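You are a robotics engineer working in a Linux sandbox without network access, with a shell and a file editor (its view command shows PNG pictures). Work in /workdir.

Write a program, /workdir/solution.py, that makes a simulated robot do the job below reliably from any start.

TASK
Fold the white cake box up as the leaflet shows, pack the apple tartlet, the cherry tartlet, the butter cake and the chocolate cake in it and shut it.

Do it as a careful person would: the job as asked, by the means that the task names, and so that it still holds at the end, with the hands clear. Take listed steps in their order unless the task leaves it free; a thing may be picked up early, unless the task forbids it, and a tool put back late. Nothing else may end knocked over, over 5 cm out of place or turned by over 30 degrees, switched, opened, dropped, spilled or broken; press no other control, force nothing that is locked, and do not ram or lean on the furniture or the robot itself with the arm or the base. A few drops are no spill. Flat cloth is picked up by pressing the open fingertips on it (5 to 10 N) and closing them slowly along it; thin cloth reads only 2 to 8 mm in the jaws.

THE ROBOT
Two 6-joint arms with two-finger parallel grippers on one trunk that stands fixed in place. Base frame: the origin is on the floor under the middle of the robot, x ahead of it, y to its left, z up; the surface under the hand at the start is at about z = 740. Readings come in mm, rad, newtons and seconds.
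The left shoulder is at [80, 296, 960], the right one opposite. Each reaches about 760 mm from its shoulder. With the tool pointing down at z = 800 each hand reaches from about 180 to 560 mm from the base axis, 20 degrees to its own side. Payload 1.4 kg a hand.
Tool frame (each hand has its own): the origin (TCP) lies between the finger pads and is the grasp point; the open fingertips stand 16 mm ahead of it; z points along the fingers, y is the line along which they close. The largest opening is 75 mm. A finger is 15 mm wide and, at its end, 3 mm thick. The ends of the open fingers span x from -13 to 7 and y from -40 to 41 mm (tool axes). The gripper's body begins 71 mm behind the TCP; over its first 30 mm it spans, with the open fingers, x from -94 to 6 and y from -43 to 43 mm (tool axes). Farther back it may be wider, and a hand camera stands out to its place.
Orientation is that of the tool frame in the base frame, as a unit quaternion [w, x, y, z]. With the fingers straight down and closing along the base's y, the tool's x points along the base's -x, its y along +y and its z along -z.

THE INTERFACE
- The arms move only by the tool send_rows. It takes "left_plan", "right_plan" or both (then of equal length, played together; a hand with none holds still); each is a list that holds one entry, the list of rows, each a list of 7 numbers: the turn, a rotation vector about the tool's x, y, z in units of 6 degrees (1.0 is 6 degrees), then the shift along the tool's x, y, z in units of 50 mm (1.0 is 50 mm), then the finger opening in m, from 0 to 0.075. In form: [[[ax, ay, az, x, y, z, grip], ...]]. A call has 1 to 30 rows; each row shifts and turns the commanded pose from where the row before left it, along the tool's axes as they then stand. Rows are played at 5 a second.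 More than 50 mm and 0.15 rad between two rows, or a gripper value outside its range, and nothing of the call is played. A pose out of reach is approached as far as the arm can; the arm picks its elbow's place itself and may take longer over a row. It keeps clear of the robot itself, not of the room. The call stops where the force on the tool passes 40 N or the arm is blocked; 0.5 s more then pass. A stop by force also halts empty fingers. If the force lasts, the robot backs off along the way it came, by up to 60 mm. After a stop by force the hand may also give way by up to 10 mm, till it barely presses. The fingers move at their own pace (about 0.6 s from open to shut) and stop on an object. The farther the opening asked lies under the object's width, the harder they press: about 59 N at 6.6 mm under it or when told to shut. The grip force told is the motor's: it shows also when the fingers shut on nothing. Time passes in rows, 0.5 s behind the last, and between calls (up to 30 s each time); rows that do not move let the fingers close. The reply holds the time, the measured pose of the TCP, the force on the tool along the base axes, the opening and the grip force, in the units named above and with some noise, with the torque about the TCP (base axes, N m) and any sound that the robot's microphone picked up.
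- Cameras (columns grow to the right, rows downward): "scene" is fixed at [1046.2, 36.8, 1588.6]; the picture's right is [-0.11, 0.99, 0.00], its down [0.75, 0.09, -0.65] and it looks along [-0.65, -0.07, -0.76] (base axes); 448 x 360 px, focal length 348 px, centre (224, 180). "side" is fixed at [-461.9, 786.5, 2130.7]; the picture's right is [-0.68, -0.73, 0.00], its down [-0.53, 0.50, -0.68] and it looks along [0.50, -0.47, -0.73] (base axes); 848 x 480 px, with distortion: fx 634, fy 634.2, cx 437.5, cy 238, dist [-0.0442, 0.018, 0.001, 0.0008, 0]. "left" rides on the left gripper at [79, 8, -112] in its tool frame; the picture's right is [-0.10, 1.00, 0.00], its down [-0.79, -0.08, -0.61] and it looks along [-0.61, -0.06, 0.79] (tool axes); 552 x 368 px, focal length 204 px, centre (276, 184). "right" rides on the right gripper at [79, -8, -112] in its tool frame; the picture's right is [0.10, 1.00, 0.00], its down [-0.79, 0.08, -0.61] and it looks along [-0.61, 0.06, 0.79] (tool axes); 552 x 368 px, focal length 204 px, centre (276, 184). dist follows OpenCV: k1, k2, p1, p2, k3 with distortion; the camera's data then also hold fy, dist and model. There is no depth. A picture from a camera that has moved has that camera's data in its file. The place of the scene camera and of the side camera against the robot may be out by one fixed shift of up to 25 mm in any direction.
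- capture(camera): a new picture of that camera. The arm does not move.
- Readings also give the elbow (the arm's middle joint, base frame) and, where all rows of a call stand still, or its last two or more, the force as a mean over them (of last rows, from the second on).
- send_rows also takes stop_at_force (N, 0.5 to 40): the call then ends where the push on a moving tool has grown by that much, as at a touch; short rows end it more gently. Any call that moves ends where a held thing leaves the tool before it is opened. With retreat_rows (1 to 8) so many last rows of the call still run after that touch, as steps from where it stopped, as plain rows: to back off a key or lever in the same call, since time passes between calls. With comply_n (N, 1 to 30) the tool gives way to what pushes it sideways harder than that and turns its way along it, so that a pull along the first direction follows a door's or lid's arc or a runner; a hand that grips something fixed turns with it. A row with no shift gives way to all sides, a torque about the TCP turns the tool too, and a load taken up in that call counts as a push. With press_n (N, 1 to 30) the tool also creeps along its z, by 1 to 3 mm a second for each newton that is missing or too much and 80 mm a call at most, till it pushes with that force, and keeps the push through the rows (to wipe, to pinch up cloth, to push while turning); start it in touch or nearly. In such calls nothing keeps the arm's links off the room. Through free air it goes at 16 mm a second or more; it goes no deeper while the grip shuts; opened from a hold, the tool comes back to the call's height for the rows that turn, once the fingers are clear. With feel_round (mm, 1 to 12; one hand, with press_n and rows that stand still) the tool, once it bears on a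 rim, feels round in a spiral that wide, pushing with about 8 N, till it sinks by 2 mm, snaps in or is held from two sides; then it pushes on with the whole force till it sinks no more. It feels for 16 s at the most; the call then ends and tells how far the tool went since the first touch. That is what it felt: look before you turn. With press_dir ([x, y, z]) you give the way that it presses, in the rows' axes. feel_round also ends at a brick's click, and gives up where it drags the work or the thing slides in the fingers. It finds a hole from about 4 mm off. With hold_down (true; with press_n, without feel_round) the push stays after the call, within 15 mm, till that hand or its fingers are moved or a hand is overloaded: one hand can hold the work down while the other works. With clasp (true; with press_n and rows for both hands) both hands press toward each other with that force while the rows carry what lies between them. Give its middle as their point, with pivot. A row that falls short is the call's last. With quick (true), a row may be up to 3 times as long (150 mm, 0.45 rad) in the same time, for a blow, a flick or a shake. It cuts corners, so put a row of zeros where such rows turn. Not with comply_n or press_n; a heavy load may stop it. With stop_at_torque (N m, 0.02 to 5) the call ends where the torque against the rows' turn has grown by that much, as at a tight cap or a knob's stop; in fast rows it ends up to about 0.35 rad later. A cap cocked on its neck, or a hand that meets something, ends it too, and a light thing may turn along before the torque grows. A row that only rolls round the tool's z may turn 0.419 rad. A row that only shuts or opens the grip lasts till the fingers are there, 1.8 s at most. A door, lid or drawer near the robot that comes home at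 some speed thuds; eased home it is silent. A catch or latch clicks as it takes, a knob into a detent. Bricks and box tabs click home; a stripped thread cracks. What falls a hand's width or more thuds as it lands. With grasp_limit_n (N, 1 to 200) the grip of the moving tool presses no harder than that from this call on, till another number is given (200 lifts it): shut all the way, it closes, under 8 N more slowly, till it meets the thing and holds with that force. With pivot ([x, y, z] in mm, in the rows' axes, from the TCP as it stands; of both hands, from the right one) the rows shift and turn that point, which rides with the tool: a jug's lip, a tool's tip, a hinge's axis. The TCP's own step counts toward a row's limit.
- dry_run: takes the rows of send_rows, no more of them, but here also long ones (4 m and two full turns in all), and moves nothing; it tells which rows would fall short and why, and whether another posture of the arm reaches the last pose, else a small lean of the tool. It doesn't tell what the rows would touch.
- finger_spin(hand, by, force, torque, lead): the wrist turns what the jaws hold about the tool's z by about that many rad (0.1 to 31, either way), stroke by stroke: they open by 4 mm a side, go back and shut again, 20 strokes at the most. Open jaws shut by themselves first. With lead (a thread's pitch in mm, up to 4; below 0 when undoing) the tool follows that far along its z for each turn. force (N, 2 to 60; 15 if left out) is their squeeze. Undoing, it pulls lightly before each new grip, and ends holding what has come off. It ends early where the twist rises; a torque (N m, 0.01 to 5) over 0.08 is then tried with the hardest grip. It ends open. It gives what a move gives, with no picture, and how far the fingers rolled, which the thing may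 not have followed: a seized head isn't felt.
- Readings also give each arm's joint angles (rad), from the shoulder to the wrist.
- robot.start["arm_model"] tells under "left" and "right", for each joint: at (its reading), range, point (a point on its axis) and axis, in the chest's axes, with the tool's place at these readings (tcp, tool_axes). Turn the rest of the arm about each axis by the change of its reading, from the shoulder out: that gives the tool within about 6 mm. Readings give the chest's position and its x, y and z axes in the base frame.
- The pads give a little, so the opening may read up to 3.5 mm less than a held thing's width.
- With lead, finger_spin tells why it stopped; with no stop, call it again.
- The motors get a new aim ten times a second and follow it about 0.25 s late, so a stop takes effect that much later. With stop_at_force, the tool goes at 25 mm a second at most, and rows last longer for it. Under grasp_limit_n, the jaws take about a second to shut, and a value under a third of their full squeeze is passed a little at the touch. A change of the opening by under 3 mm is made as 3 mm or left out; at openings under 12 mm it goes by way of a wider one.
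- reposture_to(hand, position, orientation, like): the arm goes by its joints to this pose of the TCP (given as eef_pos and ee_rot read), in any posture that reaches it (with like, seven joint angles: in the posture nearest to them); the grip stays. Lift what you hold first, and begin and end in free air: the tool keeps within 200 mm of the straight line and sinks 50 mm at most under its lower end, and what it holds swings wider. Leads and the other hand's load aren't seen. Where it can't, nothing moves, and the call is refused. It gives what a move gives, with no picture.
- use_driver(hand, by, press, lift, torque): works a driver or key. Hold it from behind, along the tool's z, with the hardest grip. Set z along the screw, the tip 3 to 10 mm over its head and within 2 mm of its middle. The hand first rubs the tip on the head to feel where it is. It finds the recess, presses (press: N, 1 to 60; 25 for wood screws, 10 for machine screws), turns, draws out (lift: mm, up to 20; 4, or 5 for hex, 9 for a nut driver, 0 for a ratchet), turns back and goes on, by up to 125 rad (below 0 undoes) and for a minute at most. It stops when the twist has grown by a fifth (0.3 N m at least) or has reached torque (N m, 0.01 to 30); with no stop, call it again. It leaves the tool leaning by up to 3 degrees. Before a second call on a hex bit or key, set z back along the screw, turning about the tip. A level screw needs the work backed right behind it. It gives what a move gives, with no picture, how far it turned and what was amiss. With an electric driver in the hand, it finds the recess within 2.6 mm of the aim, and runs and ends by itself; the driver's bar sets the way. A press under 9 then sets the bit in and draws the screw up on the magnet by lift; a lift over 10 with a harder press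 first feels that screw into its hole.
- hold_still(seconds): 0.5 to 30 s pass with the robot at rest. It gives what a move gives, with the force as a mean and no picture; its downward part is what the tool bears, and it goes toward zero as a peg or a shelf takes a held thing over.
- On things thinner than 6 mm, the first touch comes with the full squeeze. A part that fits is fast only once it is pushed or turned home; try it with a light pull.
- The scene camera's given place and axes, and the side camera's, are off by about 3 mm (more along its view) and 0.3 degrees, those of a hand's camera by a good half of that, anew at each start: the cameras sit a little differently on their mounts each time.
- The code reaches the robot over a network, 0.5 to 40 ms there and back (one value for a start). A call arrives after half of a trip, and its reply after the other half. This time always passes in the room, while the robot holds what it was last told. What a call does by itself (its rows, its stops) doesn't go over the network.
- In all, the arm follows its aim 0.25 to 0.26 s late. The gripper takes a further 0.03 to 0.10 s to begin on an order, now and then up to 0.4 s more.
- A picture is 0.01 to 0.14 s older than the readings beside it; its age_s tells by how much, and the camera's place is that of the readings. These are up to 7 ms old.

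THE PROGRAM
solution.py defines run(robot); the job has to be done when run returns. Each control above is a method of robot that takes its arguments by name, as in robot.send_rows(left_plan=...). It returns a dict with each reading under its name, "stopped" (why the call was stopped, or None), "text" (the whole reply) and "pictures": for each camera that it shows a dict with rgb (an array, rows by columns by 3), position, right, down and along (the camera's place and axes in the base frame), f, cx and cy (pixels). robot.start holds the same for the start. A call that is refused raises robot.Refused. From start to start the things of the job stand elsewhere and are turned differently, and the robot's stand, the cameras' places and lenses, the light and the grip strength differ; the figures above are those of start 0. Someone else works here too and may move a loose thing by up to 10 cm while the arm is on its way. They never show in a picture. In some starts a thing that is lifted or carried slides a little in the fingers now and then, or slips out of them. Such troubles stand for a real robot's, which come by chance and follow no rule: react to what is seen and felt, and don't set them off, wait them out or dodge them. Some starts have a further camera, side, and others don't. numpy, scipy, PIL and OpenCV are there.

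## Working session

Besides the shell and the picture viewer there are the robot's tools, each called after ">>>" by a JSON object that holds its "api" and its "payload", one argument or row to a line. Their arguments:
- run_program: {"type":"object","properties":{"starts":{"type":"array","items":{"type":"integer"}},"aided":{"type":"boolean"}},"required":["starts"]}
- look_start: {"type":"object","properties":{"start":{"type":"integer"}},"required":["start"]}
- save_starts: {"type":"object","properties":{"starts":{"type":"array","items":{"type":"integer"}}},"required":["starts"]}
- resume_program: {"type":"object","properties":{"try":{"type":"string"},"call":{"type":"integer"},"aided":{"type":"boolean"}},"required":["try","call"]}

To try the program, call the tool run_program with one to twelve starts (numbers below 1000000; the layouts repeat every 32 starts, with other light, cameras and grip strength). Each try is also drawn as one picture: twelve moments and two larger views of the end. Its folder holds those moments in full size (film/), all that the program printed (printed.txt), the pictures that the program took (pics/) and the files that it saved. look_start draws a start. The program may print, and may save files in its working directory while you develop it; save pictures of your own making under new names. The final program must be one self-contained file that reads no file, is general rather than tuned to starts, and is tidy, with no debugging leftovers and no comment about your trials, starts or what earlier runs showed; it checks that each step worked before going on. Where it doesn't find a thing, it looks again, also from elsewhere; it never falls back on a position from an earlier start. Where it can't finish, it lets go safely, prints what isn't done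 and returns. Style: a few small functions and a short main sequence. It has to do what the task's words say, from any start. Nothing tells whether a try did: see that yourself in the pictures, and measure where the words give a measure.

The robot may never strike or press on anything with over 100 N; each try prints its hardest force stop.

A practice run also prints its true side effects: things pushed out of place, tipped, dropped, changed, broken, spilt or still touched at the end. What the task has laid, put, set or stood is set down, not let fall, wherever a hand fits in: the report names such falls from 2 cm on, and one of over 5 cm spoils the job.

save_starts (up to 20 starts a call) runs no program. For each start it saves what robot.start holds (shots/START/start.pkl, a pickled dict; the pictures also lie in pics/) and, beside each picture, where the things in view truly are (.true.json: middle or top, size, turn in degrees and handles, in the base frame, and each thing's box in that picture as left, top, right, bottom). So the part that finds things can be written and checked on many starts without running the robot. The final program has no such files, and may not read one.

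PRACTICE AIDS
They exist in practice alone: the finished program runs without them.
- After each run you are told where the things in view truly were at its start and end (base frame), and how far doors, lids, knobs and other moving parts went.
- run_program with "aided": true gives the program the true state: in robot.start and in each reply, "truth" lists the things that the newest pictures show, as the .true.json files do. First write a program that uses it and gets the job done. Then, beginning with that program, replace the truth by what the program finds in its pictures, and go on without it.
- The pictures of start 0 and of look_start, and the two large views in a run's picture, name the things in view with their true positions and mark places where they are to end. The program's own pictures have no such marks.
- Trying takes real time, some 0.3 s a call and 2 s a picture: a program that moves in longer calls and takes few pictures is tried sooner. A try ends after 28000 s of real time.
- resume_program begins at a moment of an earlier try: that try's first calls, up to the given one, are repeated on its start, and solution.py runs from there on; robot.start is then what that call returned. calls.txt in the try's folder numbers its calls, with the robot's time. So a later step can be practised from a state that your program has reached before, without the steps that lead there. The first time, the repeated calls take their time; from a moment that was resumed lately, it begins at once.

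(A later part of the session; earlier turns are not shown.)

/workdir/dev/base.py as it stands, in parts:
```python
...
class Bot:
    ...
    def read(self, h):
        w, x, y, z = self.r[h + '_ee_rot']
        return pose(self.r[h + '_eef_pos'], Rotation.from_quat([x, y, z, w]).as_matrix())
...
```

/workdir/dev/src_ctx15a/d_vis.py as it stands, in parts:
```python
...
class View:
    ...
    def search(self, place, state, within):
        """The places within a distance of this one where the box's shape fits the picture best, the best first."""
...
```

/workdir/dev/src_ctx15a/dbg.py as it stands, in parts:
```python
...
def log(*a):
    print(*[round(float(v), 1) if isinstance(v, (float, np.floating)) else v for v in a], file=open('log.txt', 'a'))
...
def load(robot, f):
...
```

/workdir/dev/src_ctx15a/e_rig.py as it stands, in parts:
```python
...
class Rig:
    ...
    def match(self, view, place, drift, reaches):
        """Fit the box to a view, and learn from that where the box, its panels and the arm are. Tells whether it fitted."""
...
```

```bash
cd /workdir && for d in runs/05[3-9]_*; do if grep -q " shut off" $d/log.txt 2>/dev/null; then m=$(grep -E " (flap \[|out off)" $d/log.txt | grep -o "fla=[0-9.]*" | cut -d= -f2 | sort -n | tail -1); echo -n "${d#runs/} max $m "; for t in "out off" "home off" "shut off"; do grep -m1 " $t" $d/log.txt | grep -oE "(bac|fla|lid|lw|rw)=[-0-9.]*|heard=.*" | tr '\n' ' '; echo -n "| "; done; echo; fi; done | sed 's/start//' | sort -k3 -n | cut -c1-190
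```

```text
053_3 max 85.4 bac=87.0 fla=57.6 lid=82.7 | bac=90.3 fla=9.9 lid=87.8 | bac=84.8 fla=25.5 lid=72.8 | 
053_1 max 89.6 bac=87.3 fla=87.6 lid=91.8 | bac=87.4 fla=84.4 lid=93.9 | bac=87.4 fla=84.3 lid=93.9 | 
053_8 max 91.8 bac=87.0 fla=89.4 lid=89.3 | bac=87.4 fla=84.0 lid=94.1 | bac=87.4 fla=84.1 lid=94.0 | 
059_1127 max 94.7 bac=90.5 fla=34.8 lid=85.7 | bac=88.8 lid=89.9 | bac=84.9 fla=17.3 lid=73.3 | 
053_6 max 95.3 bac=86.7 fla=90.8 lid=86.6 | bac=87.4 fla=84.4 lid=93.9 | bac=87.4 fla=84.4 lid=93.8 | 
059_885 max 95.3 bac=88.6 fla=33.4 lid=87.5 | bac=87.2 fla=-4.7 lid=91.8 | bac=84.9 fla=15.8 lw=93.9 lid=73.4 | 
053_10 max 95.5 bac=87.0 fla=89.4 lid=89.3 | bac=87.4 fla=84.3 lid=94.0 | bac=87.4 fla=84.2 lid=93.9 | 
058_696 max 95.6 bac=87.3 fla=86.6 lid=93.0 | bac=87.4 fla=84.2 lid=94.1 | bac=87.4 fla=84.1 lid=94.0 | 
059_901 max 97.0 bac=87.2 fla=87.6 lid=91.8 | bac=87.4 fla=84.8 lid=94.0 | bac=87.4 fla=84.6 lid=94.0 | 
059_1054 max 97.3 bac=86.9 fla=90.2 lid=88.0 | bac=87.4 fla=84.5 lid=93.8 | bac=87.4 fla=84.4 lid=93.7 | 
058_629 max 102.1 bac=87.1 fla=89.1 lid=89.8 | bac=87.4 fla=84.3 lid=93.9 | bac=87.4 fla=84.3 lid=93.9 | 
058_729 max 102.6 bac=86.6 fla=91.3 lw=91.0 lid=85.2 rw=91.6 | bac=87.4 fla=84.2 lw=91.0 lid=94.0 | bac=87.4 fla=84.2 lid=93.9 rw=91.6 | 
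053_11 max 103.4 bac=86.7 fla=91.1 lid=86.0 | bac=87.4 fla=85.6 lid=94.0 | bac=87.4 fla=84.2 lid=93.9 | 
059_663 max 103.7 bac=87.1 fla=89.1 lid=89.9 | bac=87.4 fla=84.4 lid=94.1 | bac=87.4 fla=84.1 lid=94.1 | 
057_112 max 104.0 bac=87.4 fla=86.3 lid=93.4 | bac=87.4 fla=84.4 lid=93.9 | bac=87.4 fla=84.4 lid=93.8 | 
058_596 max 104.0 bac=87.0 fla=89.2 lid=89.7 | bac=87.4 fla=84.5 lid=93.8 | bac=87.4 fla=84.4 lid=93.7 | 
053_9 max 104.8 bac=86.9 fla=90.3 lid=87.7 | bac=87.4 fla=84.4 lid=93.9 | bac=87.4 fla=84.3 lid=93.9 | 
053_13 max 106.3 bac=86.7 fla=91.0 lid=86.2 | bac=87.5 fla=84.7 lid=93.5 | bac=87.4 fla=84.6 lid=93.6 | 
058_799 max 106.4 bac=86.4 fla=91.6 lid=84.0 | bac=87.4 fla=84.3 lid=94.0 | bac=87.4 fla=84.2 lid=93.9 | 
059_494 max 106.8 bac=86.6 fla=91.2 lid=85.5 | bac=87.4 fla=84.3 lid=94.0 | bac=87.4 fla=84.3 lid=93.9 | 
058_764 max 108.1 bac=86.6 fla=91.3 lid=85.2 | bac=87.4 fla=85.7 lid=94.1 | bac=87.4 fla=84.4 lid=94.0 | 
058_562 max 109.7 bac=87.5 fla=84.6 lid=95.1 | bac=87.5 fla=84.3 lid=95.2 | bac=87.5 fla=83.8 lid=95.2 | 
057_314 max 112.4 bac=86.9 fla=90.2 lid=87.9 | bac=87.4 fla=84.5 lid=93.8 | bac=87.4 fla=84.5 lid=93.7 | 
059_1021 max 113.7 bac=86.8 fla=90.8 lid=86.7 | bac=87.5 fla=84.5 lid=93.8 | bac=87.4 fla=84.4 lid=93.8 | 
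058_527 max 117.2 bac=86.3 fla=91.9 lid=82.3 | bac=87.4 fla=84.8 lid=93.7 | bac=87.4 fla=84.8 lw=96.1 lid=93.6 | 
059_987 max 118.3 bac=86.6 fla=91.2 lid=85.5 | bac=87.8 fla=86.3 lid=93.6 | bac=87.5 fla=85.2 lid=93.8 | 
057_145 max 121.1 bac=86.1 fla=91.8 lid=81.2 | bac=87.8 fla=85.1 lid=93.4 | bac=87.4 fla=84.9 lid=93.7 | 
058_453 max 121.2 bac=86.2 fla=91.8 lid=81.8 | bac=88.0 fla=86.4 lid=93.3 | bac=87.8 fla=86.3 lid=93.4 rw=90.9 | 
059_416 max 122.3 bac=86.3 fla=91.8 lid=82.8 | bac=87.9 fla=84.9 lid=93.5 | bac=87.4 fla=85.3 lid=93.6 | 
059_943 max 122.4 bac=86.2 fla=91.9 lid=81.7 | bac=87.9 fla=85.0 lid=93.4 | bac=87.4 fla=84.7 lid=93.8 | 
057_386 max 123.9 bac=86.0 fla=91.7 lid=80.1 | bac=88.3 fla=85.6 lid=93.0 | bac=87.6 fla=86.3 lid=93.4 | 
059_1092 max 126.7 bac=86.3 fla=91.8 lid=82.7 | bac=88.6 fla=85.9 lid=93.1 | bac=88.1 fla=85.5 lid=93.3 | 
057_278 max 128.4 bac=86.1 fla=91.9 lid=81.2 | bac=88.8 fla=86.3 lid=92.6 | bac=88.6 fla=86.4 lid=92.7 | 
057_211 max 132.0 bac=86.0 fla=91.8 lid=80.9 | bac=88.0 fla=86.3 lid=93.5 | bac=87.4 fla=86.0 lid=93.6 | 
```

```bash
cd /workdir && grep SAVED runs/059_start1127/log.txt | tr '\n' ' ' | sed 's/SAVED//g; s/at call [0-9]*//g'; echo; tools/V 059_start1127 472 612 300 | sed -E 's/ (fro|inn|lbe|lfe|rbe|rfe|ls|rs|top|lw|rw|bac|fla)=[0-9.]+//g; s/array//g' | cut -c1-220
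```

```text
 024   041   061   089   115   144   164   184   214   232   264   314   341   360   385   417   472   562   612   680   694   707   723   737   749  
cakes seen (0.6, ([345., 188.])) (0.57, ([411., 244.])) (0.84, ([373., -309.])) (0.67, ([448., -287.]))
plan pack the cakes
plan pack left [345 188 766.] [-35 31 21.] lean 0.0
 cake off [3 3 0.]
 cake off [0 -1.5 0 ]
 felt top -2.3
 489 round off [-1.8 0.8 0.9] [-0.5 0 0.1] F [0.4 -0.2 1.1] w 74.7 0.0 | [391 -29 741 -50 0.] lid=10.6
 491 gripped off [-1.5 0.9 0.1] [-0.4 -0.1 -0 ] F [-1 -0.2 2.1] w 45.1 4.9 | [391 -29 741 -50 0.] lid=10.6
 493 lifted off [0.1 1 -0.6] [-0.5 0 -0.1] F [-0.4 0 -1.3] w 45.1 4.5 | [391 -29 741 -50 0.] lid=10.6
 look495 76 87 279 [-0.8 0.4 0.1 0.1 -0.1 0.2] lw:104~1/93 bac:47~1/40 
 496 over off [-3.1 0.9 1.1] [-0.4 -0 0.2] F [-3.9 0.2 -0.4] w 45.1 4.2 | [391 -29 741 -50 0.] lid=10.6
 498 set off [-2 0 1.3] [-0.3 0.3 0.2] F [-0.5 -0.1 0 ] w 45.1 4.6 | [391 -29 741 -50 0.]
 500 left off [-1.6 0.6 -1.4] [-0.5 0.6 0.3] F [-0.4 -0 -0.9] w 59.9 0.1 | [391 -29 741 -50 0.] lid=10.6
 cakes [('appl', ([-34., 33., 12.]), 0), ('cher', ([-191., 185., 17.]), 0), ('butt', ([238., -121., 17.]), 0), ('choc', ([202., -200., 17.]), 0)]
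plan pack left [411 244 766.] [35 -28 21.] lean 10.0
 cake off [0 -1.5 0 ]
 cake off [0 0 0.]
 felt top -1.7
 506 round off [-2.8 -0.3 0.3] [-0.4 0.2 -0 ] F [-0.7 0.2 -0.1] w 75.1 0.2 | [391 -29 741 -50 0.] lid=10.6
 508 gripped off [-1.6 0.2 -0.4] [-0.3 -0.1 0.2] F [0.4 -0.1 1.4] w 45.1 4.6 | [391 -29 741 -50 0.] lid=10.6
 510 lifted off [-2 -0.2 -1.7] [-0.5 0.3 0.1] F [0.6 1.5 -1.3] w 45.1 4.3 | [391 -29 741 -50 0.] lid=10.6
 look513 22 44 258 none
 514 over off [-2.2 0.9 0.2] [-0.3 0.2 0.1] F [-3.7 -1.2 0.1] w 45.1 4.5 | [391 -29 741 -50 0.]
 516 set off [-0.5 1 1.3] [-0.3 0.2 -0 ] F [-0.6 0.9 -0.1] w 45.1 4.7 | [391 -29 741 -50 0.]
 518 left off [-0.7 1.3 -2.5] [0 0.5 -0.1] F [3.5 0.9 -0.4] w 60.3 0.0 | [391 -29 741 -50 0.]
 cakes [('appl', ([-34., 33., 12.]), 0), ('cher', ([35., -23., 12.]), 0), ('butt', ([238., -121., 17.]), 0), ('choc', ([202., -200., 17.]), 0)]
plan pack right [448 -287 766.] [35 31 21.] lean 20.0
 cake off [1.5 1.5 0 ]
 cake off [4.5 0 0 ]
 felt top -3.6
 526 round off [-1.5 -3.8 -0.1] [-0.1 -0.1 -0.6] F [0.3 -0.3 0.5] w 74.7 0.0 | [391 -29 741 -50 0.]
 528 gripped off [-0.1 -3.7 -1.4] [-0.1 -0.2 -0.7] F [-0.5 -1.1 0.5] w 44.4 2.8 | [391 -29 741 -50 0.]
 530 lifted off [-1.1 -6.6 -1.5] [-0.6 0.2 -0.7] F [0.3 1.2 -0.4] w 44.4 2.7 | [391 -29 741 -50 0.]
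 look532 98 116 289 [-1.1 -0 0.2 -0 0.1 -0.2] bac:46~1/40 
 533 over off [1.7 -3.5 -1.1] [-0.3 0.3 -0.6] F [0.1 -2.3 0.7] w 44.4 2.8 | [391 -29 741 -50 0.] lid=10.6
 535 set off [1.4 -4.7 -1.9] [-0.6 0.2 -0.6] F [0.5 -0.4 0.5] w 44.4 3.1 | [391 -29 741 -50 0.]
 537 left off [1 -5.1 -3.1] [-0.6 0.3 -0.5] F [0.3 0.2 -0.5] w 60.3 0.0 | [392 -29 741 -50 0.] lid=10.6
 cakes [('appl', ([-34., 31., 12.]), 0), ('cher', ([34., -23., 12.]), 0), ('butt', ([33., 33., 12.]), 0), ('choc', ([201., -200., 17.]), 0)]
plan pack right [373 -309 766.] [-35 -28 21.] lean 10.0
 cake off [-4.5 0 0 ]
 cake off [4.5 0 0 ]
 felt top -3.4
 543 round off [1.6 -3 1.4] [0.3 -0.3 -1.2] F [-0.1 0.2 0.2] w 75.1 0.1 | [392 -29 741 -50 0.]
 545 gripped off [1.5 -3.2 -0.8] [0.1 -0.2 -1.2] F [0.6 1.3 -0.2] w 42.5 14.4 | [392 -29 741 -50 0.]
STOP stopped in row 1 (right hand): the held thing left the tool; the commanded pose is now the measured one
TROUBLE an arm was stopped
 look550 183 259 362 [-1.8 1 2.1 0 0.2 -0.3] lw:103~1/93 
 look552 196 202 202 [1.5 -0.8 -1.1 0.1 0.1 0.1] lw:103~1/93 
 look558 184 203 362 [-1.2 -0.7 -0.9 -0.1 -0.1 0.1] lw:103~1/93 fla:68~1/60 
 look560 83 93 291 [-0.3 0.5 0.1 -0 -0.3 0.1] lw:103~1/93 fla:68~1/60 
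survey [397.1 -25.2 -49.9] [392 -29 741 -50 0.] low 5 tall 3
STEP pack cakes 1217.4
cakes seen (0.61, ([399., -69.])) (0.64, ([445., -28.])) (0.56, ([397., 21.])) (0.53, ([395., -65.])) (0.36, ([389., 25.])) (0.89, ([372., -311.]))
plan pack the cakes
plan pack right [372 -311 766.] [-35 -28 21.] lean 20.0
 cake off [-4.5 -4.5 0 ]
 cake off [4.5 1.5 0 ]
 felt top -3.6
 585 round off [-0.2 -0 -3 ] [0.5 -0.2 0.1] F [-0.6 -2 2.8] w 75.1 0.0 | [392 -29 741 -50 0.]
STOP stopped in row 4 (right hand): the held thing left the tool; the commanded pose is now the measured one
 588 gripped off [-0.8 -1.8 0.4] [-0.1 0.1 0 ] F [0.6 1 -2 ] w 42.2 2.7 | [392 -29 741 -50 0.]
 590 lifted off [-1.7 -1.5 1 ] [0 -0.1 0.2] F [-0.5 -0.6 -1 ] w 42.2 2.0 | [392 -29 741 -50 0.]
 look592 111 122 253 [-2 0.1 0.2 0.1 0.2 -0.1] bac:48~1/40 
 593 over off [-1.1 -4.6 0.8] [-0.4 0 -0.4] F [0 0.4 -0.2] w 42.2 2.0 | [392 -29 741 -50 0.]
 595 set off [-0.5 -3.1 -0.5] [-0.4 0 -0 ] F [-0.2 0.4 1.1] w 42.2 1.8 | [392 -29 741 -50 0.]
 597 left off [-1.4 -3.3 -1.2] [-0.2 -0.1 0.1] F [-0.1 0.1 -1.6] w 59.9 0.1 | [392 -29 741 -50 0.]
 cakes [('appl', ([-34., 31., 12.]), 0), ('cher', ([34., -23., 12.]), 0), ('butt', ([33., 33., 12.]), 0), ('choc', ([-39., -29., 12.]), 0)]
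cakes seen (0.6, ([401., -70.])) (0.6, ([441., -32.])) (0.66, ([351., -19.])) (0.53, ([399., 19.])) (0.46, ([346., -8.])) (0.51, ([392., 23.]))
STEP shut lid 1340.3
```

```bash
cd /workdir && cat > tools/grips.py <<'EOF'
import sys, glob, re
for d in sorted(g for n in sys.argv[1:] for g in glob.glob(f'/workdir/runs/{n}_*')):
    out = []
    for l in open(d + '/log.txt'):
        if l.startswith('plan pack') and 'lean' in l: out.append('|' + l.split()[2][0] + l.split()[-1][:-2])
        if m := re.search(r' (gripped|lifted|set) off.* w ([\d.]+) ([\d.]+) oF', l):
            if out and (m[1] != 'set' or float(m[2]) < 47 and float(m[2]) > 38 and len(out) and 'lifted' in last): out.append(f'{m[2]}/{m[3]}' if m[1] != 'lifted' else '')
            last = m[1]
        if l.startswith('STOP') and out and last != 'set': out.append('S')
        if l.startswith('STEP shut'): break
    if out: print(d.split('/')[-1].replace('start', ''), ' '.join(filter(None, out)))
EOF
python3 tools/grips.py 057 058 059; grep -h -o '"name": "[a-z ]*\(tartlet\|cake\)"[^}]*' shots/{0,1,2,7}/pics/*scene.true.json | grep -o '"name": "[a-z ]*"\|"size": \[[^]]*\]' | paste - - | sort | uniq -c
```

```text
057_112 |l0 44.4/4.2 44.4/4.6 |l28 45.4/4.5 45.4/3.6 |r20 42.6/4.1 42.6/4.5 |r20 42.2/4.3 42.2/4.7
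057_145 |l0 45.1/3.7 44.9/4.1 |l20 44.2/4.1 44.2/4.0 |r20 44.4/2.5 44.4/2.5 |r10 41.5/5.7 41.5/6.0
057_211 |l20 44.9/4.7 44.9/3.9 |l0 44.2/3.3 44.2/3.3 |r28 44.9/3.2 44.6/3.3 |r28 43.9/3.6 43.9/3.7
057_278 |l0 45.2/4.5 45.2/3.8 |l20 45.2/4.0 45.2/4.5 |r10 44.8/3.8 44.8/3.9 |r10 44.1/4.2 44.1/4.2
057_314 |l10 45.4/4.4 45.8/3.6 |l0 45.1/4.5 44.8/3.9 |r20 43.8/2.9 43.8/3.6 |r28 44.2/2.9 44.2/3.4
057_386 |l0 45.2/3.6 45.2/4.4 |l20 45.5/3.9 45.5/3.7 |r20 44.7/3.3 44.7/2.8 |r20 43.7/3.1 43.7/4.0
058_453 |l20 44.9/3.9 44.9/3.8 |l0 45.4/4.1 45.4/4.6 |r28 43.7/4.0 43.7/4.0 |l42 |r35 |r35 |r42 43.5/3.6 43.5/3.6
058_527 |l0 46.4/2.9 46.4/2.8 |l20 45.4/3.7 45.4/4.3 |r10 44.0/4.5 44.0/4.9 |r10 45.1/3.0 45.1/3.5 |r35 42.9/5.4 42.9/5.4
058_562 |l0 46.4/3.0 46.3/2.8 |l10 45.3/3.5 45.3/3.4 |r10 44.0/4.3 44.0/4.0 |r28 42.8/5.4 42.9/5.5
058_596 |l0 42.9/6.6 42.6/5.3 |l10 44.9/3.0 44.9/3.1 |r10 44.7/3.8 44.7/4.0 |r28 44.1/4.3 44.1/3.9
058_629 |l28 46.4/2.6 46.4/2.7 |l0 45.1/3.3 45.1/3.2 |r20 42.1/6.5 42.2/6.8 |r10 44.8/2.7 44.8/3.5
058_696 |l0 44.2/3.6 44.2/3.4 |l20 44.9/3.5 44.9/3.7 |r20 44.6/3.7 44.6/3.7 |r28 44.2/4.4 44.2/4.3
058_729 |l0 45.2/3.9 45.2/3.8 |l20 45.2/3.8 45.2/4.0 |r10 44.9/3.2 44.9/3.0 |r10 43.7/3.3 43.7/3.1
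058_764 |l0 44.5/5.0 44.5/4.8 |l20 46.2/2.5 46.2/2.9 |r20 44.5/3.7 44.5/3.6 |r20 44.9/3.4 44.9/3.1
058_799 |l0 44.8/4.0 44.8/3.3 |l10 44.9/3.4 44.9/3.5 |r20 44.8/2.9 44.8/3.6 |r20 43.8/4.0 43.7/3.6
059_1021 |l20 44.0/3.4 44.0/4.0 |l0 44.8/3.7 44.8/2.9 |r28 44.8/3.1 44.8/3.5 |r28 44.0/4.4 44.0/4.2
059_1054 |l0 45.6/4.3 45.4/2.9 |l20 45.2/3.2 45.2/3.3 |r10 44.2/4.5 44.2/4.2 |r10 45.0/3.9 45.2/3.4
059_1092 |l0 45.3/3.7 45.3/3.4 |l10 45.3/3.4 45.3/4.0 |r28 44.4/2.4 S |r10 43.5/2.8 43.5/2.8 |r20 43.5/2.6 43.5/3.3
059_1127 |l0 45.1/4.9 45.1/4.6 |l10 45.1/4.6 45.1/4.7 |r20 44.4/2.8 44.4/3.1 |r10 42.5/14.4 S |r20 S 42.2/2.7 42.2/1.8
059_416 |l0 44.8/3.2 45.0/3.0 |l10 45.1/3.3 45.1/3.2 |r20 43.5/4.1 43.7/4.6 |r20 44.5/3.4 44.5/3.0
059_494 |l0 45.0/3.9 45.0/3.6 |l20 45.4/4.8 45.3/3.9 |r10 44.5/2.9 44.5/2.8 |r10 43.4/3.6 43.4/3.7
059_663 |l0 45.3/4.3 45.3/4.3 |l20 45.3/3.7 45.3/4.3 |r20 44.4/4.0 44.4/3.7 |r20 44.9/3.2 44.9/3.9
059_885 |l28 45.5/3.3 45.5/3.2 |l10 46.4/2.6 46.4/2.7 |r20 44.9/2.7 44.9/3.8 |r28 44.0/4.5 44.0/3.7
059_901 |l0 45.2/4.8 45.2/4.8 |l10 45.4/4.2 45.4/5.1 |r20 42.6/5.0 42.6/5.7 |r20 43.6/4.1 43.6/3.8
059_943 |l0 45.6/4.5 45.6/4.3 |l20 45.1/4.8 45.1/3.9 |r20 44.9/3.5 44.9/3.6 |r10 44.2/4.2 44.2/5.3
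059_987 |l0 45.1/4.4 45.1/4.1 |r20 |r20 |l20 45.4/4.6 45.4/4.0 |r20 45.1/2.6 45.1/2.5 |r28 45.0/2.9 45.0/2.6
      4 "name": "apple tartlet"	"size": [52.0, 52.0, 18.0]
      4 "name": "butter cake"	"size": [50.0, 50.0, 19.0]
      4 "name": "cherry tartlet"	"size": [52.0, 52.0, 18.0]
      4 "name": "chocolate cake"	"size": [50.0, 50.0, 19.0]
```

```bash
cd /workdir && ls runs/059_start1127/ | grep -v pkl; ls runs/059_start1127/pics | wc -l; ls runs/059_start1127/pics | grep -E "^(53[89]|54[0-9])" | tr '\n' ' '; sed -n '540,549p' runs/059_start1127/calls.txt | cut -c1-260; cat tools/m.py | head -20
```

```text
calls.txt
film
film.png
log.txt
pics
printed.txt
solution.py
534
539_left.json 539_left.png 542_left.json 542_left.png 544_left.json 544_left.png 546_left.json 546_left.png 548_left.json 548_left.png 549_left.json 549_left.png 540 1172.4 s capture
541 1175.8 s send_rows
542 1177.5 s send_rows
543 1177.6 s capture
544 1181.2 s send_rows
545 1181.2 s capture
546 1181.9 s send_rows
547 1183.6 s send_rows
548 1185.9 s send_rows
549 1192.1 s send_rows
#!/usr/bin/env python3
# montage: m.py out cols scale files...   (file may be name:l,t,r,b  and/or end with @ to turn 180)
import sys
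from PIL import Image, ImageDraw
out,cols,sc=sys.argv[1],int(sys.argv[2]),float(sys.argv[3])
ims=[]
for f in sys.argv[4:]:
    t=f.endswith('@'); f=f.rstrip('@')
    n,_,c=f.partition(':')
    m=Image.open(n).convert('RGB')
    if c: m=m.crop(tuple(map(int,c.split(','))))
    if t: m=m.rotate(180)
    m=m.resize((int(m.width*sc),int(m.height*sc)),Image.LANCZOS)
    ImageDraw.Draw(m).text((3,3),n.split('/')[-1][:-4],fill=(255,255,0))
    ims.append(m)
w=max(m.width for m in ims);h=max(m.height for m in ims)
W=Image.new('RGB',(w*cols,h*((len(ims)+cols-1)//cols)))
for i,m in enumerate(ims): W.paste(m,((i%cols)*w,(i//cols)*h))
W.save('view/'+out+'.png')
```

```bash
cd /workdir && ls runs/059_start1127/pics | grep right.png | tr '\n' ' ' | cut -c1-3000 | tr ' ' '\n' | tail -130 | tr '\n' ' ' | sed 's/_right.png//g'; cat runs/059_start1127/pics/544_left.json | head -30
```

```text
203 224 227 231 232 234 240 243 245 254 276 279 282 283 285 310 313 316 317 325 326 329 331 333 339 342 345 347 348 352 354 357 358 361 364 367 368 371 387 394 398 400 404 413 416 423 428 433 435 439 442 443 445 471 474 477 478 480 483 485 509 511 513 516 526 534 577 580 582 584 586 587 589 591 594 597 599 604 606 608 621 634 638 641 644 646 648 649 651 653 655 669 671 674 677 678 680 682 695 697 699 701 703 705 707 709 711 712 714 717 722 728 730 732 742 744 746 756 759 761 771 773 776 787 790 792 800 802 804  {"position": [353.2, 270.3, 877.6], "right": [0.9985, -0.0488, -0.0252], "down": [-0.0225, -0.7822, 0.6226], "along": [-0.0501, -0.6211, -0.7821], "f": 204.2, "cx": 276.0, "cy": 184.0, "age_s": 0.044}
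```

```bash
cd /workdir && python3 - <<'EOF'
import pickle, json, glob, numpy as np
d = pickle.load(open('runs/059_start1127/cake540.pkl','rb'))
print([ (t['name'], t['centre']) for t in d['truth'] if 'cake' in t['name'] and 'box' not in t['name']], d['top'])
fs = sorted(glob.glob('runs/059_start1127/pics/*_right.json'))
for k,f in enumerate(fs):
    if np.abs(np.array(json.load(open(f))['position'])-d['pic']['position']).max()<0.3: print(fs[k:k+5])
EOF
```

```text
[('butter cake', [438.0, -33.0, 752.0]), ('chocolate cake', [368.0, -312.0, 757.0]), ('cake board', [410.0, -300.0, 744.0])] [ 373.24160767 -309.28918457  766.        ]
['runs/059_start1127/pics/594_right.json', 'runs/059_start1127/pics/597_right.json', 'runs/059_start1127/pics/599_right.json', 'runs/059_start1127/pics/604_right.json', 'runs/059_start1127/pics/606_right.json']
```

```bash
cd /workdir && P=runs/059_start1127/pics; tools/m.py a 2 2.2 $P/594_right.png:160,110,400,300 $P/597_right.png:160,110,400,300 $P/599_right.png:160,110,400,300 $P/584_right.png:160,110,400,300
```

```text
(no output)
```

View /workdir/view/a.png

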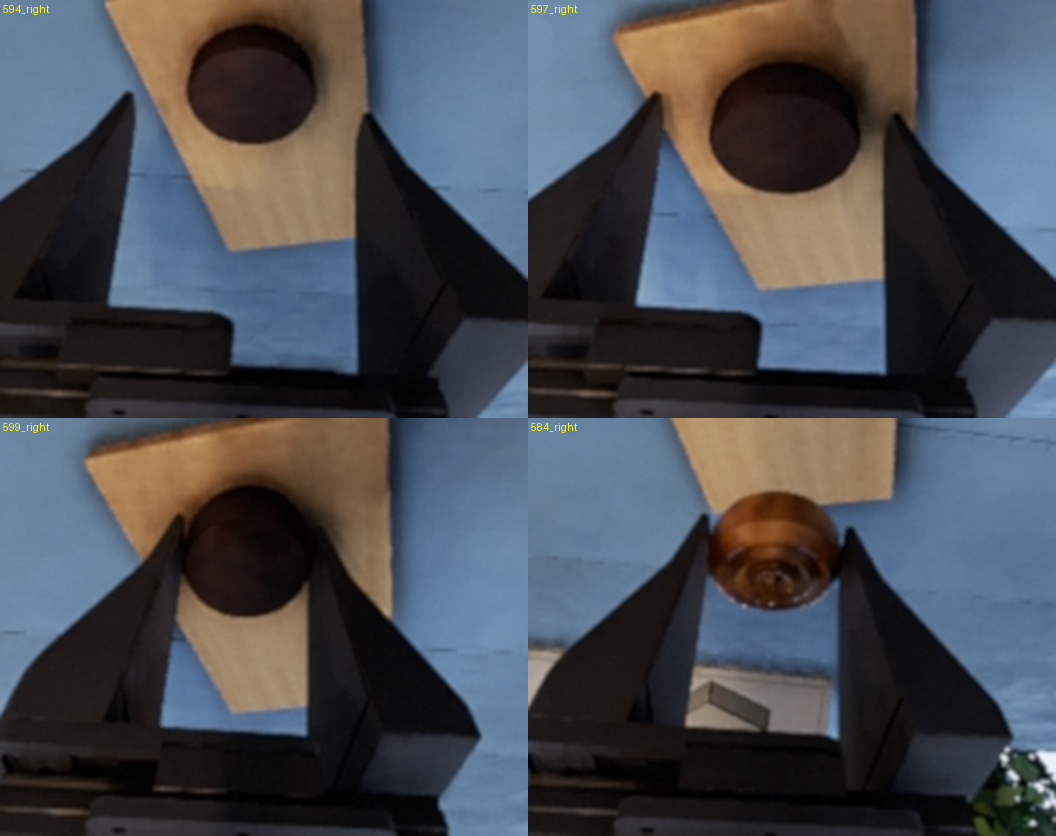

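```bash
cd /workdir && tools/V 059_start1092 491 612 300 | sed -E 's/ (fro|inn|lbe|lfe|rbe|rfe|ls|rs|top|lw|rw|bac|fla)=[0-9.]+//g; s/array//g' | cut -c1-200 | sed -n '26,48p'; echo; tools/V 059_start987 583 700 300 | sed -E 's/ (fro|inn|lbe|lfe|rbe|rfe|ls|rs|top|lw|rw|bac|fla)=[0-9.]+//g; s/array//g' | cut -c1-200 | grep -E -A1 "plan|STOP|SHORT|TROUBLE" | head -40
```

```text
 cakes [('appl', ([-43., 31., 12.]), 0), ('cher', ([34., -31., 12.]), 0), ('butt', ([136., -230., 17.]), 0), ('choc', ([159., -314., 17.]), 0)]
plan pack right [349 -259 766.] [35 31 21.] lean 28.0
 cake off [1.5 -1.5 0 ]
 cake off [1.5 0 0 ]
 felt top -1.3
 551 round off [-4.3 -3.9 -1.9] [-0.5 0.4 0.3] F [-0.6 -0.2 1.1] w 74.7 0.1 | [385 3 741 -41 0.]
 553 gripped off [-2.7 -2.4 -1.3] [-0.2 0 0.4] F [-0.1 -0.1 1 ] w 44.4 2.4 | [385 3 741 -41 0.]
STOP stopped in row 7 (right hand): the held thing left the tool; the commanded pose is now the measured one
TROUBLE an arm was stopped
 look559 54 64 339 [-1.3 1.8 2.3 0 0.3 -0.2] 
 look561 151 152 209 [0.9 -1.1 -1.5 0.1 -0.3 0.2] 
 look565 169 174 344 [-3.7 -0.8 -0.8 -0.1 0.3 -0.2] 
 look567 154 162 283 [-1.2 0.7 0.5 0 -0 -0.1] 
survey [400.3 5.9 319.1] [385 3 741 -41 0.] low 3 tall 7
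STEP pack cakes 1275.6
cakes seen (0.55, ([405., -41.])) (0.63, ([388., 57.])) (0.88, ([317., -336.])) (0.67, ([347., -264.]))
plan pack the cakes
plan pack right [347 -264 766.] [35 31 21.] lean 10.0
 cake off [0 1.5 0 ]
 cake off [1.5 0 0 ]
 felt top -1.5
 586 round off [-0.8 0.7 1.1] [0.3 -0.1 0.1] F [0.1 -0.9 1.2] w 74.7 0.1 | [385 3 741 -41 0.]
 588 gripped off [-1.7 0.3 -0.4] [0 0.1 0.1] F [-0.2 -0.4 0.8] w 43.5 2.8 | [385 3 741 -41 0.]

plan pack the cakes
plan pack left [382 194 766.] [-35 31 21.] lean 0.0
 cake off [1.5 -3 0 ]
--
plan pack right [297 181 766.] [-35 -28 21.] lean 20.0
SHORT row 12 (row 12: the arm would meet the other arm; short by 4.0 mm
TROUBLE the right arm was stopped on its way
 look618 178 208 331 [1 1.3 0.8 -0 0.1 -0.1] 
--
plan pack the cakes
plan pack right [297 180 766.] [-35 -28 21.] lean 20.0
SHORT row 5 (row 5: the arm would meet the other arm; short by 8.0 mm
TROUBLE the right arm was stopped on its way
 look648 184 210 318 [3.1 0.1 -0 -0.1 -0.1 0.2] 
--
plan pack the cakes
plan pack left [297 182 766.] [-35 -28 21.] lean 20.0
 cake off [1.5 -4.5 0 ]
--
plan pack right [292 -309 766.] [35 -28 21.] lean 20.0
 cake off [0 4.5 0 ]
--
plan pack right [376 -325 766.] [35 31 21.] lean 28.0
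 cake off [-3 0 0.]
--
plan move [399 -25 -51.] [460 0 0.]
 look731 69 89 386 [-0.6 0 1.5 -0.1 0.3 -0.1] bac:44~1/39 
--
plan shut the lid ('left', 4.0) ('right', 0.0)
 look740 126 132 190 [-1.1 -1 -0.8 0.2 -0 0.1] bac:43~1/39 
```

```bash
cd /workdir && tools/V 059_start987 084 175 300 | sed -E 's/array//g' | cut -c1-200 | head -48; grep -B3 -A1 -E "^(SHORT|STOP)" runs/059_start{416,901,1127}/log.txt | tools/F 210 | sed 's/runs.059_start//; s/.log.txt//' | grep -v "left the tool" | grep -B3 -A1 -E "SHORT|STOP" | cut -c1-180
```

```text
plan bend the left side ('left', 1.0) ('right', (1.0))
 look88 166 183 234 [-0.8 -1.1 1.3 -0.1 0.5 -0.1] rbe:-2~2/-5 
SHORT row 13 (row 13: the arm would meet the robot's body; short by 7.0 mm
TROUBLE an arm was stopped
 look93 228 235 305 [2.9 1.2 2.8 -0.1 -0.4 0.1] ls:10~2/11 lfe:2~2/0 lbe:3~3/1 
 look95 189 205 226 [1.2 -0.6 -1 -0 0.2 -0.2] lbe:2~2/0 
 look100 232 252 280 [-1.1 1.7 2.9 0 0.1 -0.3] ls:12~3/11 lfe:2~7/0 lbe:2~2/1 
 look102 104 107 137 [0.4 -0.3 -0.2 -0 -0.2 0 ] ls:11~2/0 lfe:2~7/0 
survey [361.2 -93.6 -91.9] [346 -84 742 -90 0.] low 3 tall 3
STEP bend left side 243.1
plan bend the left side ('left', 1.0) ('right', (1.0))
 look106 154 173 230 [-1 -0.1 0.2 0 0.2 0 ] lfe:2~7/0 
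SHORT row 13 (row 13: the arm would meet the robot's body; short by 8.0 mm
TROUBLE an arm was stopped
 look111 228 233 304 [3 -0.2 1.4 -0.1 -0.4 0.2] ls:10~2/11 lfe:1~2/0 lbe:3~3/1 
 look113 196 210 231 [1.3 -0 -0.6 -0.1 0.1 0 ] lbe:3~2/0 
 look117 228 247 281 [-1 0.9 3.8 -0.1 0.4 -0.3] ls:12~2/11 lfe:1~7/0 lbe:2~2/1 
 look119 105 107 137 [0.5 0.3 0.1 -0.1 -0.2 0 ] lfe:1~7/0 
survey [359.7 -93.5 -92.1] [345 -85 742 -90 0.] low 3 tall 3
STEP bend left side 289.4
plan bend the left side ('left', 1.0) ('right', (1.0))
 look123 155 170 243 [-0.7 -0.4 -0.5 0 0 0.1] lfe:1~7/0 
SHORT row 13 (row 13: the arm would meet the robot's body; short by 9.0 mm
TROUBLE an arm was stopped
 look128 228 234 305 [2.7 0.4 1.2 -0.1 -0.3 0.3] rs:84~1/84 ls:9~2/11 rfe:-6~8/-5 rbe:-0~2/-5 lfe:2~2/0 lbe:3~3/1 
 look130 193 212 231 [1.2 -0.5 -0.8 -0.1 -0.1 -0 ] rfe:-6~8/-5 lfe:2~2/0 lbe:3~2/0 
 look134 240 253 289 [0.1 1 2 -0 0.3 -0.3] rs:87~1/84 ls:11~3/11 rfe:-7~2/-5 rbe:-2~3/0 lfe:2~7/0 lbe:2~2/1 
 look136 108 110 136 [-0.1 -0.8 -0.8 0 -0.2 -0 ] ls:10~2/11 rbe:-2~3/-5 lfe:2~7/0 
survey [359.1 -95.4 -91.9] [344 -85 742 -90 0.] low 3 tall 3
STEP bend left side 341.1
plan bend the left side ('left', 1.0) ('right', (1.0))
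 look140 155 168 242 [-0.9 0.4 0.8 -0.1 0 -0 ] rbe:-1~2/-5 lfe:2~7/0 
SHORT row 13 (row 13: the arm would meet the robot's body; short by 9.0 mm
TROUBLE an arm was stopped
 look145 208 219 298 [1.9 -0 0.1 -0 -0.3 0.3] rs:84~1/84 ls:12~3/11 rfe:-7~8/-5 rbe:-1~2/-5 lfe:3~3/0 lbe:3~3/1 
 look147 171 180 180 [1.7 -0.6 -0.7 -0.1 -0 0 ] ls:12~3/0 rfe:-7~8/-5 lfe:3~3/0 lbe:3~2/0 
 look151 234 246 287 [-1.6 0.5 1.9 -0.1 0.4 -0.3] rs:86~1/84 ls:14~3/11 rfe:-6~2/-5 rbe:-1~3/0 lfe:3~8/0 lbe:1~3/1 
 look153 107 107 138 [0.1 0.3 0.3 0 -0.1 0.1] ls:13~3/0 rbe:-1~3/-5 lfe:3~8/0 lbe:-1~2/0 
survey [358.1 -95.4 -91.9] [343 -86 742 -90 0.] low 3 tall 3
STEP bend left side 393.3
plan bend the left side ('left', 1.0) ('right', (1.0))
 look157 157 171 242 [-0.4 0.3 0.2 -0 0.2 -0 ] ls:13~2/11 rbe:-1~2/-5 lfe:3~8/0 
SHORT row 13 (row 13: the arm would meet the robot's body; short by 9.0 mm
TROUBLE an arm was stopped
 look162 229 235 304 [2.1 -0.3 0.9 0 -0.3 0.3] rs:84~1/84 ls:10~2/11 rfe:-6~8/-5 rbe:-1~2/-5 lfe:2~2/0 lbe:3~3/1 
 look164 173 185 185 [0.7 -0.5 -0.7 -0.1 -0.1 -0 ] rfe:-6~8/-5 lbe:3~1/0 
 look168 219 226 275 [-0.4 0.2 2.2 -0.1 0.4 -0.3] rs:87~1/84 ls:12~2/11 rfe:-6~2/-5 rbe:-3~3/0 lfe:2~7/0 lbe:2~2/1 
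 look170 106 107 132 [0.1 -0.6 -0.7 -0.1 -0.1 -0.1] rbe:-3~3/-5 lfe:2~7/0 
416-STEP bend left side 202.2
416-SAVED 086 at call 86
416-plan bend the left side ('left', 3.0) ('right', (1.0))
416:SHORT row 12 (row 12: the arm would meet the other arm; short by 6.0 mm
416-TROUBLE the right arm was stopped on its way
--
901- look144 200 207 249 [-3 0.7 1 -0.1 0.1 -0.3] 
901- 147 pinched off [-0.2 0.9 0.5] [0.1 -0.2 -0.1] F [1.5 -2.5 1.9] w 2.1 60.0 | [394 24 742 -113 0.] lbe=-6.9 rfe=70.8 rs=87.1
901- 149 bent off [0.2 2.2 0.2] [-0.8 -0.1 -0.1] F [-3.6 4.5 -0.2] w 2.1 59.7 | [394 25 743 -113 2.] bac=-6.4 lbe=-6.9 lid=4.8 rbe=-15.1 rfe=155.6 rs=88.6
901:SHORT row 5 (row 5: the arm would meet the other arm; short by 9.0 mm
901-TROUBLE an arm was stopped
901:SHORT row 1 (row 1: the arm would meet the other arm; short by 3.0 mm
901-RESYNC right [-0.4 0.4 -1.1 1.2 -0.5 -0.2]
--
901- 373 top off [-1 -5.3 -9.5] [-1.6 -0.5 0.4] F [5.3 -3.2 2.1] w 45.2 1.8 | [347 11 792 -92 36.] lbe=91.3 ls=89.4 lw=32.3 rbe=91.2 rs=91.2 rw=31.2
901- 377 pried off [0.9 -1.7 -5.4] [-1.1 -0.3 0.1] F [-0.1 -0.6 -0.6] w 44.9 0.0 | [345 -7 745 -90 2.] lbe=91.3 ls=89.4 lw=3.3 rbe=91.2 rs=91.2 rw=13.1
901- inspect left 15.4
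901:STOP stopped in row 3 (left hand): the arm was blocked (hand on something outside); the commanded pose is now the measured one
901-RESYNC left [0.2 1.6 5.2 -5.9 0.5 0.3]
--
1127- 195 moved off [1.8 -6 -4 ] [-1 0.1 -0.1] F [-0.3 -0 -1.1] w 34.0 0.0 | [397 0 742 -80 0.] lfe=91.2 ls=83.2 rbe=88.3 rfe=88.5 rs=90.9
1127-plan fold the left back ear ('left', (3.8)) ('right', (0.0))
1127- look197 125 140 178 [1.2 3.1 1.7 0.1 0.1 -0.2] ls:87~1/83 
1127:SHORT row 13 (row 13: the arm would meet the robot's body; short by 4.0 mm
1127-TROUBLE an arm was stopped
```

```bash
cd /workdir && tools/V 059_start901 360 999 220 | sed -E 's/ (fro|inn|lbe|lfe|rbe|rfe|ls|rs|top)=[0-9.]+//g' | head -34; tools/V 059_start987 361 999 220 | sed -E 's/ (fro|inn|lbe|lfe|rbe|rfe|ls|rs|top)=[0-9.]+//g' | grep -v -E "^ look|inspect" | head -42
```

```text
plan pry up the left wing ('right', 4.8) ('left', (0.0))
 look365 114 116 134 [3.4 -5.3 -0.5 0.3 0.6 0.1] 
 look368 122 129 147 [-3 2.4 1.7 -0.2 -0.2 0.1] 
 felt -1.5
 371 edge off [-4.4 -4 1.6] [-1 0.5 0.3] F [5.4 0.5 4.3] w 45.4 3.5 | [348 -7 742 -91 0.] rw=8.4
 373 top off [-1 -5.3 -9.5] [-1.6 -0.5 0.4] F [5.3 -3.2 2.1] w 45.2 1.8 | [347 11 792 -92 36.] lw=32.3 rw=31.2
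 377 pried off [0.9 -1.7 -5.4] [-1.1 -0.3 0.1] F [-0.1 -0.6 -0.6] w 44.9 0.0 | [345 -7 745 -90 2.] lw=3.3 rw=13.1
 inspect left 15.4
STOP stopped in row 3 (left hand): the arm was blocked (hand on something outside); the commanded pose is now the measured one
 look386 179 205 269 [0.3 2.5 1.4 -0 0.5 -0.3] rfe:94~1/90 rw:11~2/0 lw:5~2/0 
TROUBLE only 5.4
STEP pry left wing 903.8
plan pry up the left wing ('right', 4.8) ('left', (1.0))
 look389 128 141 213 [-0 -3.4 -2.6 0.2 -0.1 0.1] 
 look392 101 125 149 [-1.5 1.2 -0.6 -0.1 -0.2 0.4] 
 felt -0.7
 395 edge off [-3.8 -3.1 1.6] [-0.5 0.5 0.3] F [6.4 -0.1 4.6] w 45.4 2.7 | [350 -8 742 -91 0.] rw=13.3
 397 top off [1.5 -4.9 -10.1] [-2.1 -0.1 0.1] F [6.8 -4.7 1.8] w 45.2 1.8 | [349 11 793 -92 37.] lw=33.2 rw=27.7
 401 pried off [1.9 -0.1 -3.1] [-0.6 0 0.1] F [0.3 -0.9 0 ] w 44.9 0.0 | [348 -7 742 -91 0.] lw=8.2 rw=13.1
 inspect left 17.9
 look404 147 154 173 [1.7 0.2 0.1 0 -0.3 -0 ] rw:13~1/13 lw:8~2/8 
STEP bend right wing 946.8
plan bend the right wing ('right', 4.8) ('left', (5.0))
 look406 177 190 324 [0 1.9 0.8 0 0.2 -0.3] 
 look409 120 130 150 [-1.7 1.6 0.8 -0.1 -0.3 0 ] 
 felt -1.2
 412 edge off [-1.3 -1.4 2.8] [-0.5 0.4 -0.1] F [4.8 -0.5 1.5] w 45.2 1.8 | [348 -7 742 -91 0.] lw=8.2 rw=13.1
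 at 56.0 force 4.3 lag 0.8
 at 88.0 force 4.8 lag -0.8
 at 112.0 force 4.3 lag -0.6
 at 132.0 force 4.0 lag -0.1
 at 156.0 force 3.9 lag 0.2
 418 bent 4.0 off [0.1 -0.6 0.7] [-0.2 -0 0.3] F [1.4 -0.6 4.3] w 44.9 0.0 | [349 -8 742 -90 0.] lw=8.2 rw=156.5
 423 set off [0.8 -0.6 -1.6] [-0.4 -0.2 0.1] F [-0.7 0.4 -1 ] w 44.9 0.1 | [348 -8 742 -90 0.] lw=8.2 rw=93.6
plan move [410 -8 -51.] [340 0 -90.]
 366 pinched off [1.6 -0.6 4.8] [0.1 0.2 -0.3] F [-1.7 1 2.1] w 1.9 53.8 | [391 3 742 -50 0.]
 370 moved off [-0.6 -0.6 3.2] [0 0.3 -0.2] F [1.3 -0.7 -1.7] w 33.9 0.1 | [322 7 742 -89 0.]
plan pry up the right wing ('left', 4.8) ('right', (1.0))
 felt -1.8
 378 edge off [2.2 -5.5 0.8] [-1.1 -0.8 0.2] F [-6.6 0.2 4.7] w 45.1 3.2 | [322 7 742 -89 0.]
 380 top off [32.8 -6.2 -12.9] [-1.5 -5.9 -1.7] F [-1.4 -3.1 -1.1] w 44.5 0.2 | [321 7 742 -89 0.]
 384 pried off [-1.4 -3.2 -4.6] [-0.9 -0.4 0.1] F [-0 1.1 -0.7] w 44.5 0.1 | [321 7 742 -89 0.]
TROUBLE only -0.8
STEP pry right wing 907.4
plan pry up the right wing ('left', 4.8) ('right', (1.0))
 felt -1.1
 395 edge off [2.5 -4.6 0.2] [-0.9 -0.9 0.1] F [-7.8 -2.7 5.3] w 45.1 2.4 | [321 7 742 -89 0.]
 397 top off [34.6 -2.9 -6.5] [-0.6 -6 -1.4] F [-1.6 -2.5 -0.3] w 44.5 0.0 | [321 6 742 -89 0.]
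 401 pried off [-0.9 -4.7 -6.1] [-1.1 -0.3 0.1] F [0.6 0.4 -0.8] w 44.5 0.0 | [320 6 742 -89 0.]
TROUBLE only -0.6
STEP pry right wing 950.9
plan pry up the right wing ('left', 4.8) ('right', (2.5))
 felt -1.6
 418 edge off [3 -6.3 0.3] [-1 -0.2 -0.5] F [-7.8 -3.9 4.1] w 45.1 3.2 | [320 6 742 -89 0.]
 420 top off [37.5 -5.4 -1.4] [-0.4 -6.5 -2.2] F [1.6 2.7 0.3] w 44.5 0.1 | [320 6 742 -89 0.]
 424 pried off [3 -3.3 -4.9] [-1.1 -0.6 -0.3] F [0.9 1.1 -1.6] w 44.5 0.0 | [320 7 742 -89 0.]
TROUBLE only 0.3
STEP pry right wing 1003.7
plan pry up the right wing ('left', 4.8) ('right', (1.0))
 felt -1.3
 435 edge off [2.6 -4.5 0.2] [-0.9 -0.4 -0.4] F [-7.7 -2.7 3.6] w 45.1 3.2 | [320 7 742 -89 0.]
 437 top off [37.3 -3 -5.6] [-0.3 -5.9 -2.2] F [1.9 5.2 0.6] w 44.5 0.0 | [320 6 742 -89 0.]
 441 pried off [2.5 -1.7 -2.5] [-0.4 -0.6 -0.3] F [-0.8 0.1 -0.8] w 44.5 0.0 | [318 7 742 -89 0.] rw=5.0
TROUBLE only 4.8
STEP pry right wing 1044.5
plan pry up the right wing ('left', 4.8) ('right', (6.9))
 felt -1.7
 452 edge off [3 -4.3 0.5] [-1 -0.4 -0.4] F [-7.5 -3.6 3.8] w 45.1 3.5 | [318 7 743 -90 1.]
 454 top off [19.7 -6.2 -4.5] [-1.1 -2.5 -1.1] F [-2.3 -1 0.4] w 44.6 0.8 | [317 -24 806 -89 49.] lw=3.2 rw=44.8
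 458 pried off [2.2 -2 -1.3] [-0.7 -0.4 -0.3] F [0.5 0 0.6] w 44.5 0.0 | [317 7 742 -90 0.] rw=11.4
STEP pry left wing 1084.4
plan pry up the left wing ('right', 3.8) ('left', (2.0))
 felt -3.7
 469 edge off [-1.7 -6.6 1.1] [-1.3 0.7 -0.4] F [7.2 0.3 2 ] w 45.1 2.5 | [317 6 742 -90 0.] rw=11.3
 471 top off [-8.1 -5.9 -8 ] [-1.3 1 0.3] F [4.8 -2.2 0.4] w 45.0 1.1 | [317 27 796 -89 39.] lw=38.8 rw=36.2
 475 pried off [-0.9 -1.6 1.7] [-0.5 0.4 -0.3] F [-0.6 -0.4 -1 ] w 44.6 0.2 | [317 6 742 -89 0.] lw=8.8 rw=18.7
```

```bash
cd /workdir && cat > tools/prys.py <<'EOF'
import sys, glob, re
rows = []
for d in sorted(g for n in sys.argv[1:] for g in glob.glob(f'/workdir/runs/{n}_*')):
    L = open(d + '/log.txt').read().splitlines()
    for k, l in enumerate(L):
        if m := re.match(r"plan pry up the (\w+) (\w+) \('(\w+)', (?:np.float64\()?([\d.]+)", l):
            blk = L[k:k + 14]
            e, t = (next((x for x in blk if f' {w} off' in x), None) for w in ('edge', 'top'))
            if not e or not t: continue
            v = lambda x, key: [float(a) for a in re.search(key + r' \[([^\]]*)\]', x)[1].split()]
            tilt = v(t, r'\|')[4] if '| [' in t else -1
            rows.append((m[2], m[4], m[1][0] + m[3][0], d.split('start')[1], next(x.split()[1] for x in blk if 'felt' in x), v(e, 'off'), v(e, ' F'), tilt))
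import collections
by = collections.defaultdict(list)
for r in rows: by[r[0], r[1]].append(r)
for key, rs in sorted(by.items()):
    print(key, len(rs), 'slipped', sum(r[-1] < 25 for r in rs), [(r[3], r[2], r[4], r[5][2], abs(r[6][0]), r[-1]) for r in rs if r[-1] < 25])
import numpy as np
for ok in (True, False):
    a = np.array([(float(r[4]), abs(r[5][0]), r[5][2], abs(r[6][0]), r[6][2]) for r in rows if (r[-1] >= 25) == ok and abs(r[5][0]) < 12])
    print(ok, len(a), a.mean(0).round(1), a.std(0).round(1))
EOF
python3 tools/prys.py 057 058 059
```

```text
('side', '0.0') 39 slipped 6 [('145', 'rl', '0.2', 3.9, 6.6, 0.0), ('383', 'rl', '-2.6', 0.9, 7.2, 1.0), ('1059', 'rl', '0.4', 2.1, 9.3, 2.0), ('1059', 'lr', '-2.2', -4.4, 2.5, 0.0), ('1059', 'lr', '-2.2', -4.4, 2.2, 0.0), ('1059', 'lr', '-1.7', -4.2, 1.7, 0.0)]
('side', '1.0') 3 slipped 0 []
('side', '10.5') 3 slipped 1 [('885', 'rr', '-2.1', 11.2, 1.6, 0.0)]
('side', '11.5') 1 slipped 0 []
('side', '12.5') 1 slipped 0 []
('side', '14.5') 1 slipped 0 []
('side', '2.0') 8 slipped 0 []
('side', '3.0') 3 slipped 0 []
('side', '3.8') 7 slipped 2 [('1059', 'lr', '-1.7', -5.5, 2.0, 0.0), ('1059', 'lr', '-1.8', -2.2, 2.5, 0.0)]
('side', '4.0') 1 slipped 0 []
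('side', '4.8') 2 slipped 0 []
('side', '5.8') 5 slipped 3 [('494', 'rl', '-0.6', 1.4, 3.2, 1.0), ('1059', 'lr', '-0.7', -5.7, 2.7, 0.0), ('1127', 'rl', '-0.0', 1.2, 5.7, 2.0)]
('side', '6.8') 1 slipped 0 []
('side', '7.5') 5 slipped 0 []
('side', '8.5') 1 slipped 1 [('885', 'rr', '-2.1', 1.7, 5.8, 2.0)]
('wing', '1.0') 1 slipped 0 []
('wing', '3.8') 11 slipped 0 []
('wing', '4.8') 39 slipped 4 [('987', 'rl', '-1.8', 0.8, 6.6, 0.0), ('987', 'rl', '-1.1', 0.2, 7.8, 0.0), ('987', 'rl', '-1.6', 0.3, 7.8, 0.0), ('987', 'rl', '-1.3', 0.2, 7.7, 0.0)]
('wing', '5.8') 2 slipped 0 []
('wing', '7.5') 5 slipped 0 []
('wing', '8.5') 5 slipped 0 []
True 127 [-1.5  3.6  1.2  7.2  4.1] [1.3 1.3 0.5 1.  1.5]
False 10 [-1.   3.6  1.3  6.8  4.1] [1.  1.1 1.1 1.6 1.1]
```

```bash
cd /workdir && sed -n '372,386p' runs/059_start901/calls.txt | tr '\n' ';'; grep -n -A3 "377 pried" runs/059_start901/log.txt | cut -c1-330; python3 - <<'EOF'
import pickle, json, glob, numpy as np
d = pickle.load(open('runs/059_start901/look368.pkl','rb'))
fs = sorted(glob.glob('runs/059_start901/pics/*.json'))
for k,f in enumerate(fs):
    if np.abs(np.array(json.load(open(f))['position'])-d['pic']['position']).max()<0.3: print([x.split('/')[-1] for x in fs[k:k+16]])
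EOF
```

```text
372 868.5 s send_rows;373 868.5 s capture;374 872.9 s send_rows;375 873.6 s send_rows;376 874.9 s send_rows;377 874.9 s capture;378 876.0 s send_rows;379 882.5 s send_rows;380 886.9 s send_rows;381 887.8 s send_rows;382 893.9 s send_rows;383 894.8 s send_rows;384 901.3 s send_rows;385 903.8 s send_rows;386 903.8 s capture;201: 377 pried off [ 0.9 -1.7 -5.4] [-1.1 -0.3  0.1] F [-0.1 -0.6 -0.6] w 44.9 0.0 oF [ -7.6 -14.3  -2.6] | [345.  -7. 745. -90.   2.] lbe=91.3 ls=89.4 lw=3.3 rbe=91.2 rs=91.2 rw=13.1
202-  inspect left 15.4
203-STOP stopped in row 3 (left hand): the arm was blocked (hand on something outside); the commanded pose is now the measured one
204-RESYNC left [ 0.2  1.6  5.2 -5.9  0.5  0.3]
['416_right.json', '420_right.json', '422_right.json', '426_right.json', '435_left.json', '439_left.json', '442_right.json', '445_right.json', '447_right.json', '451_right.json', '454_left.json', '456_left.json', '460_right.json', '463_right.json', '469_right.json', '474_right.json']
```

```bash
cd /workdir && P=runs/059_start901/pics; tools/m.py a 2 1.0 $P/416_right.png $P/420_right.png $P/422_right.png $P/426_right.png;  tools/V 059_start901 334 360 330 | grep -E "plan|look|pried|top off"| tail -8; grep -B8 "377 pried" runs/059_start901/log.txt | grep -oE "^ [0-9]+ [a-z]+|oF \[[^]]*\]"
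```

```text
 371 edge
oF [ 1.8  1.4 22.7]
 373 top
oF [-0.5  1.7 25.1]
 377 pried
oF [ -7.6 -14.3  -2.6]
```

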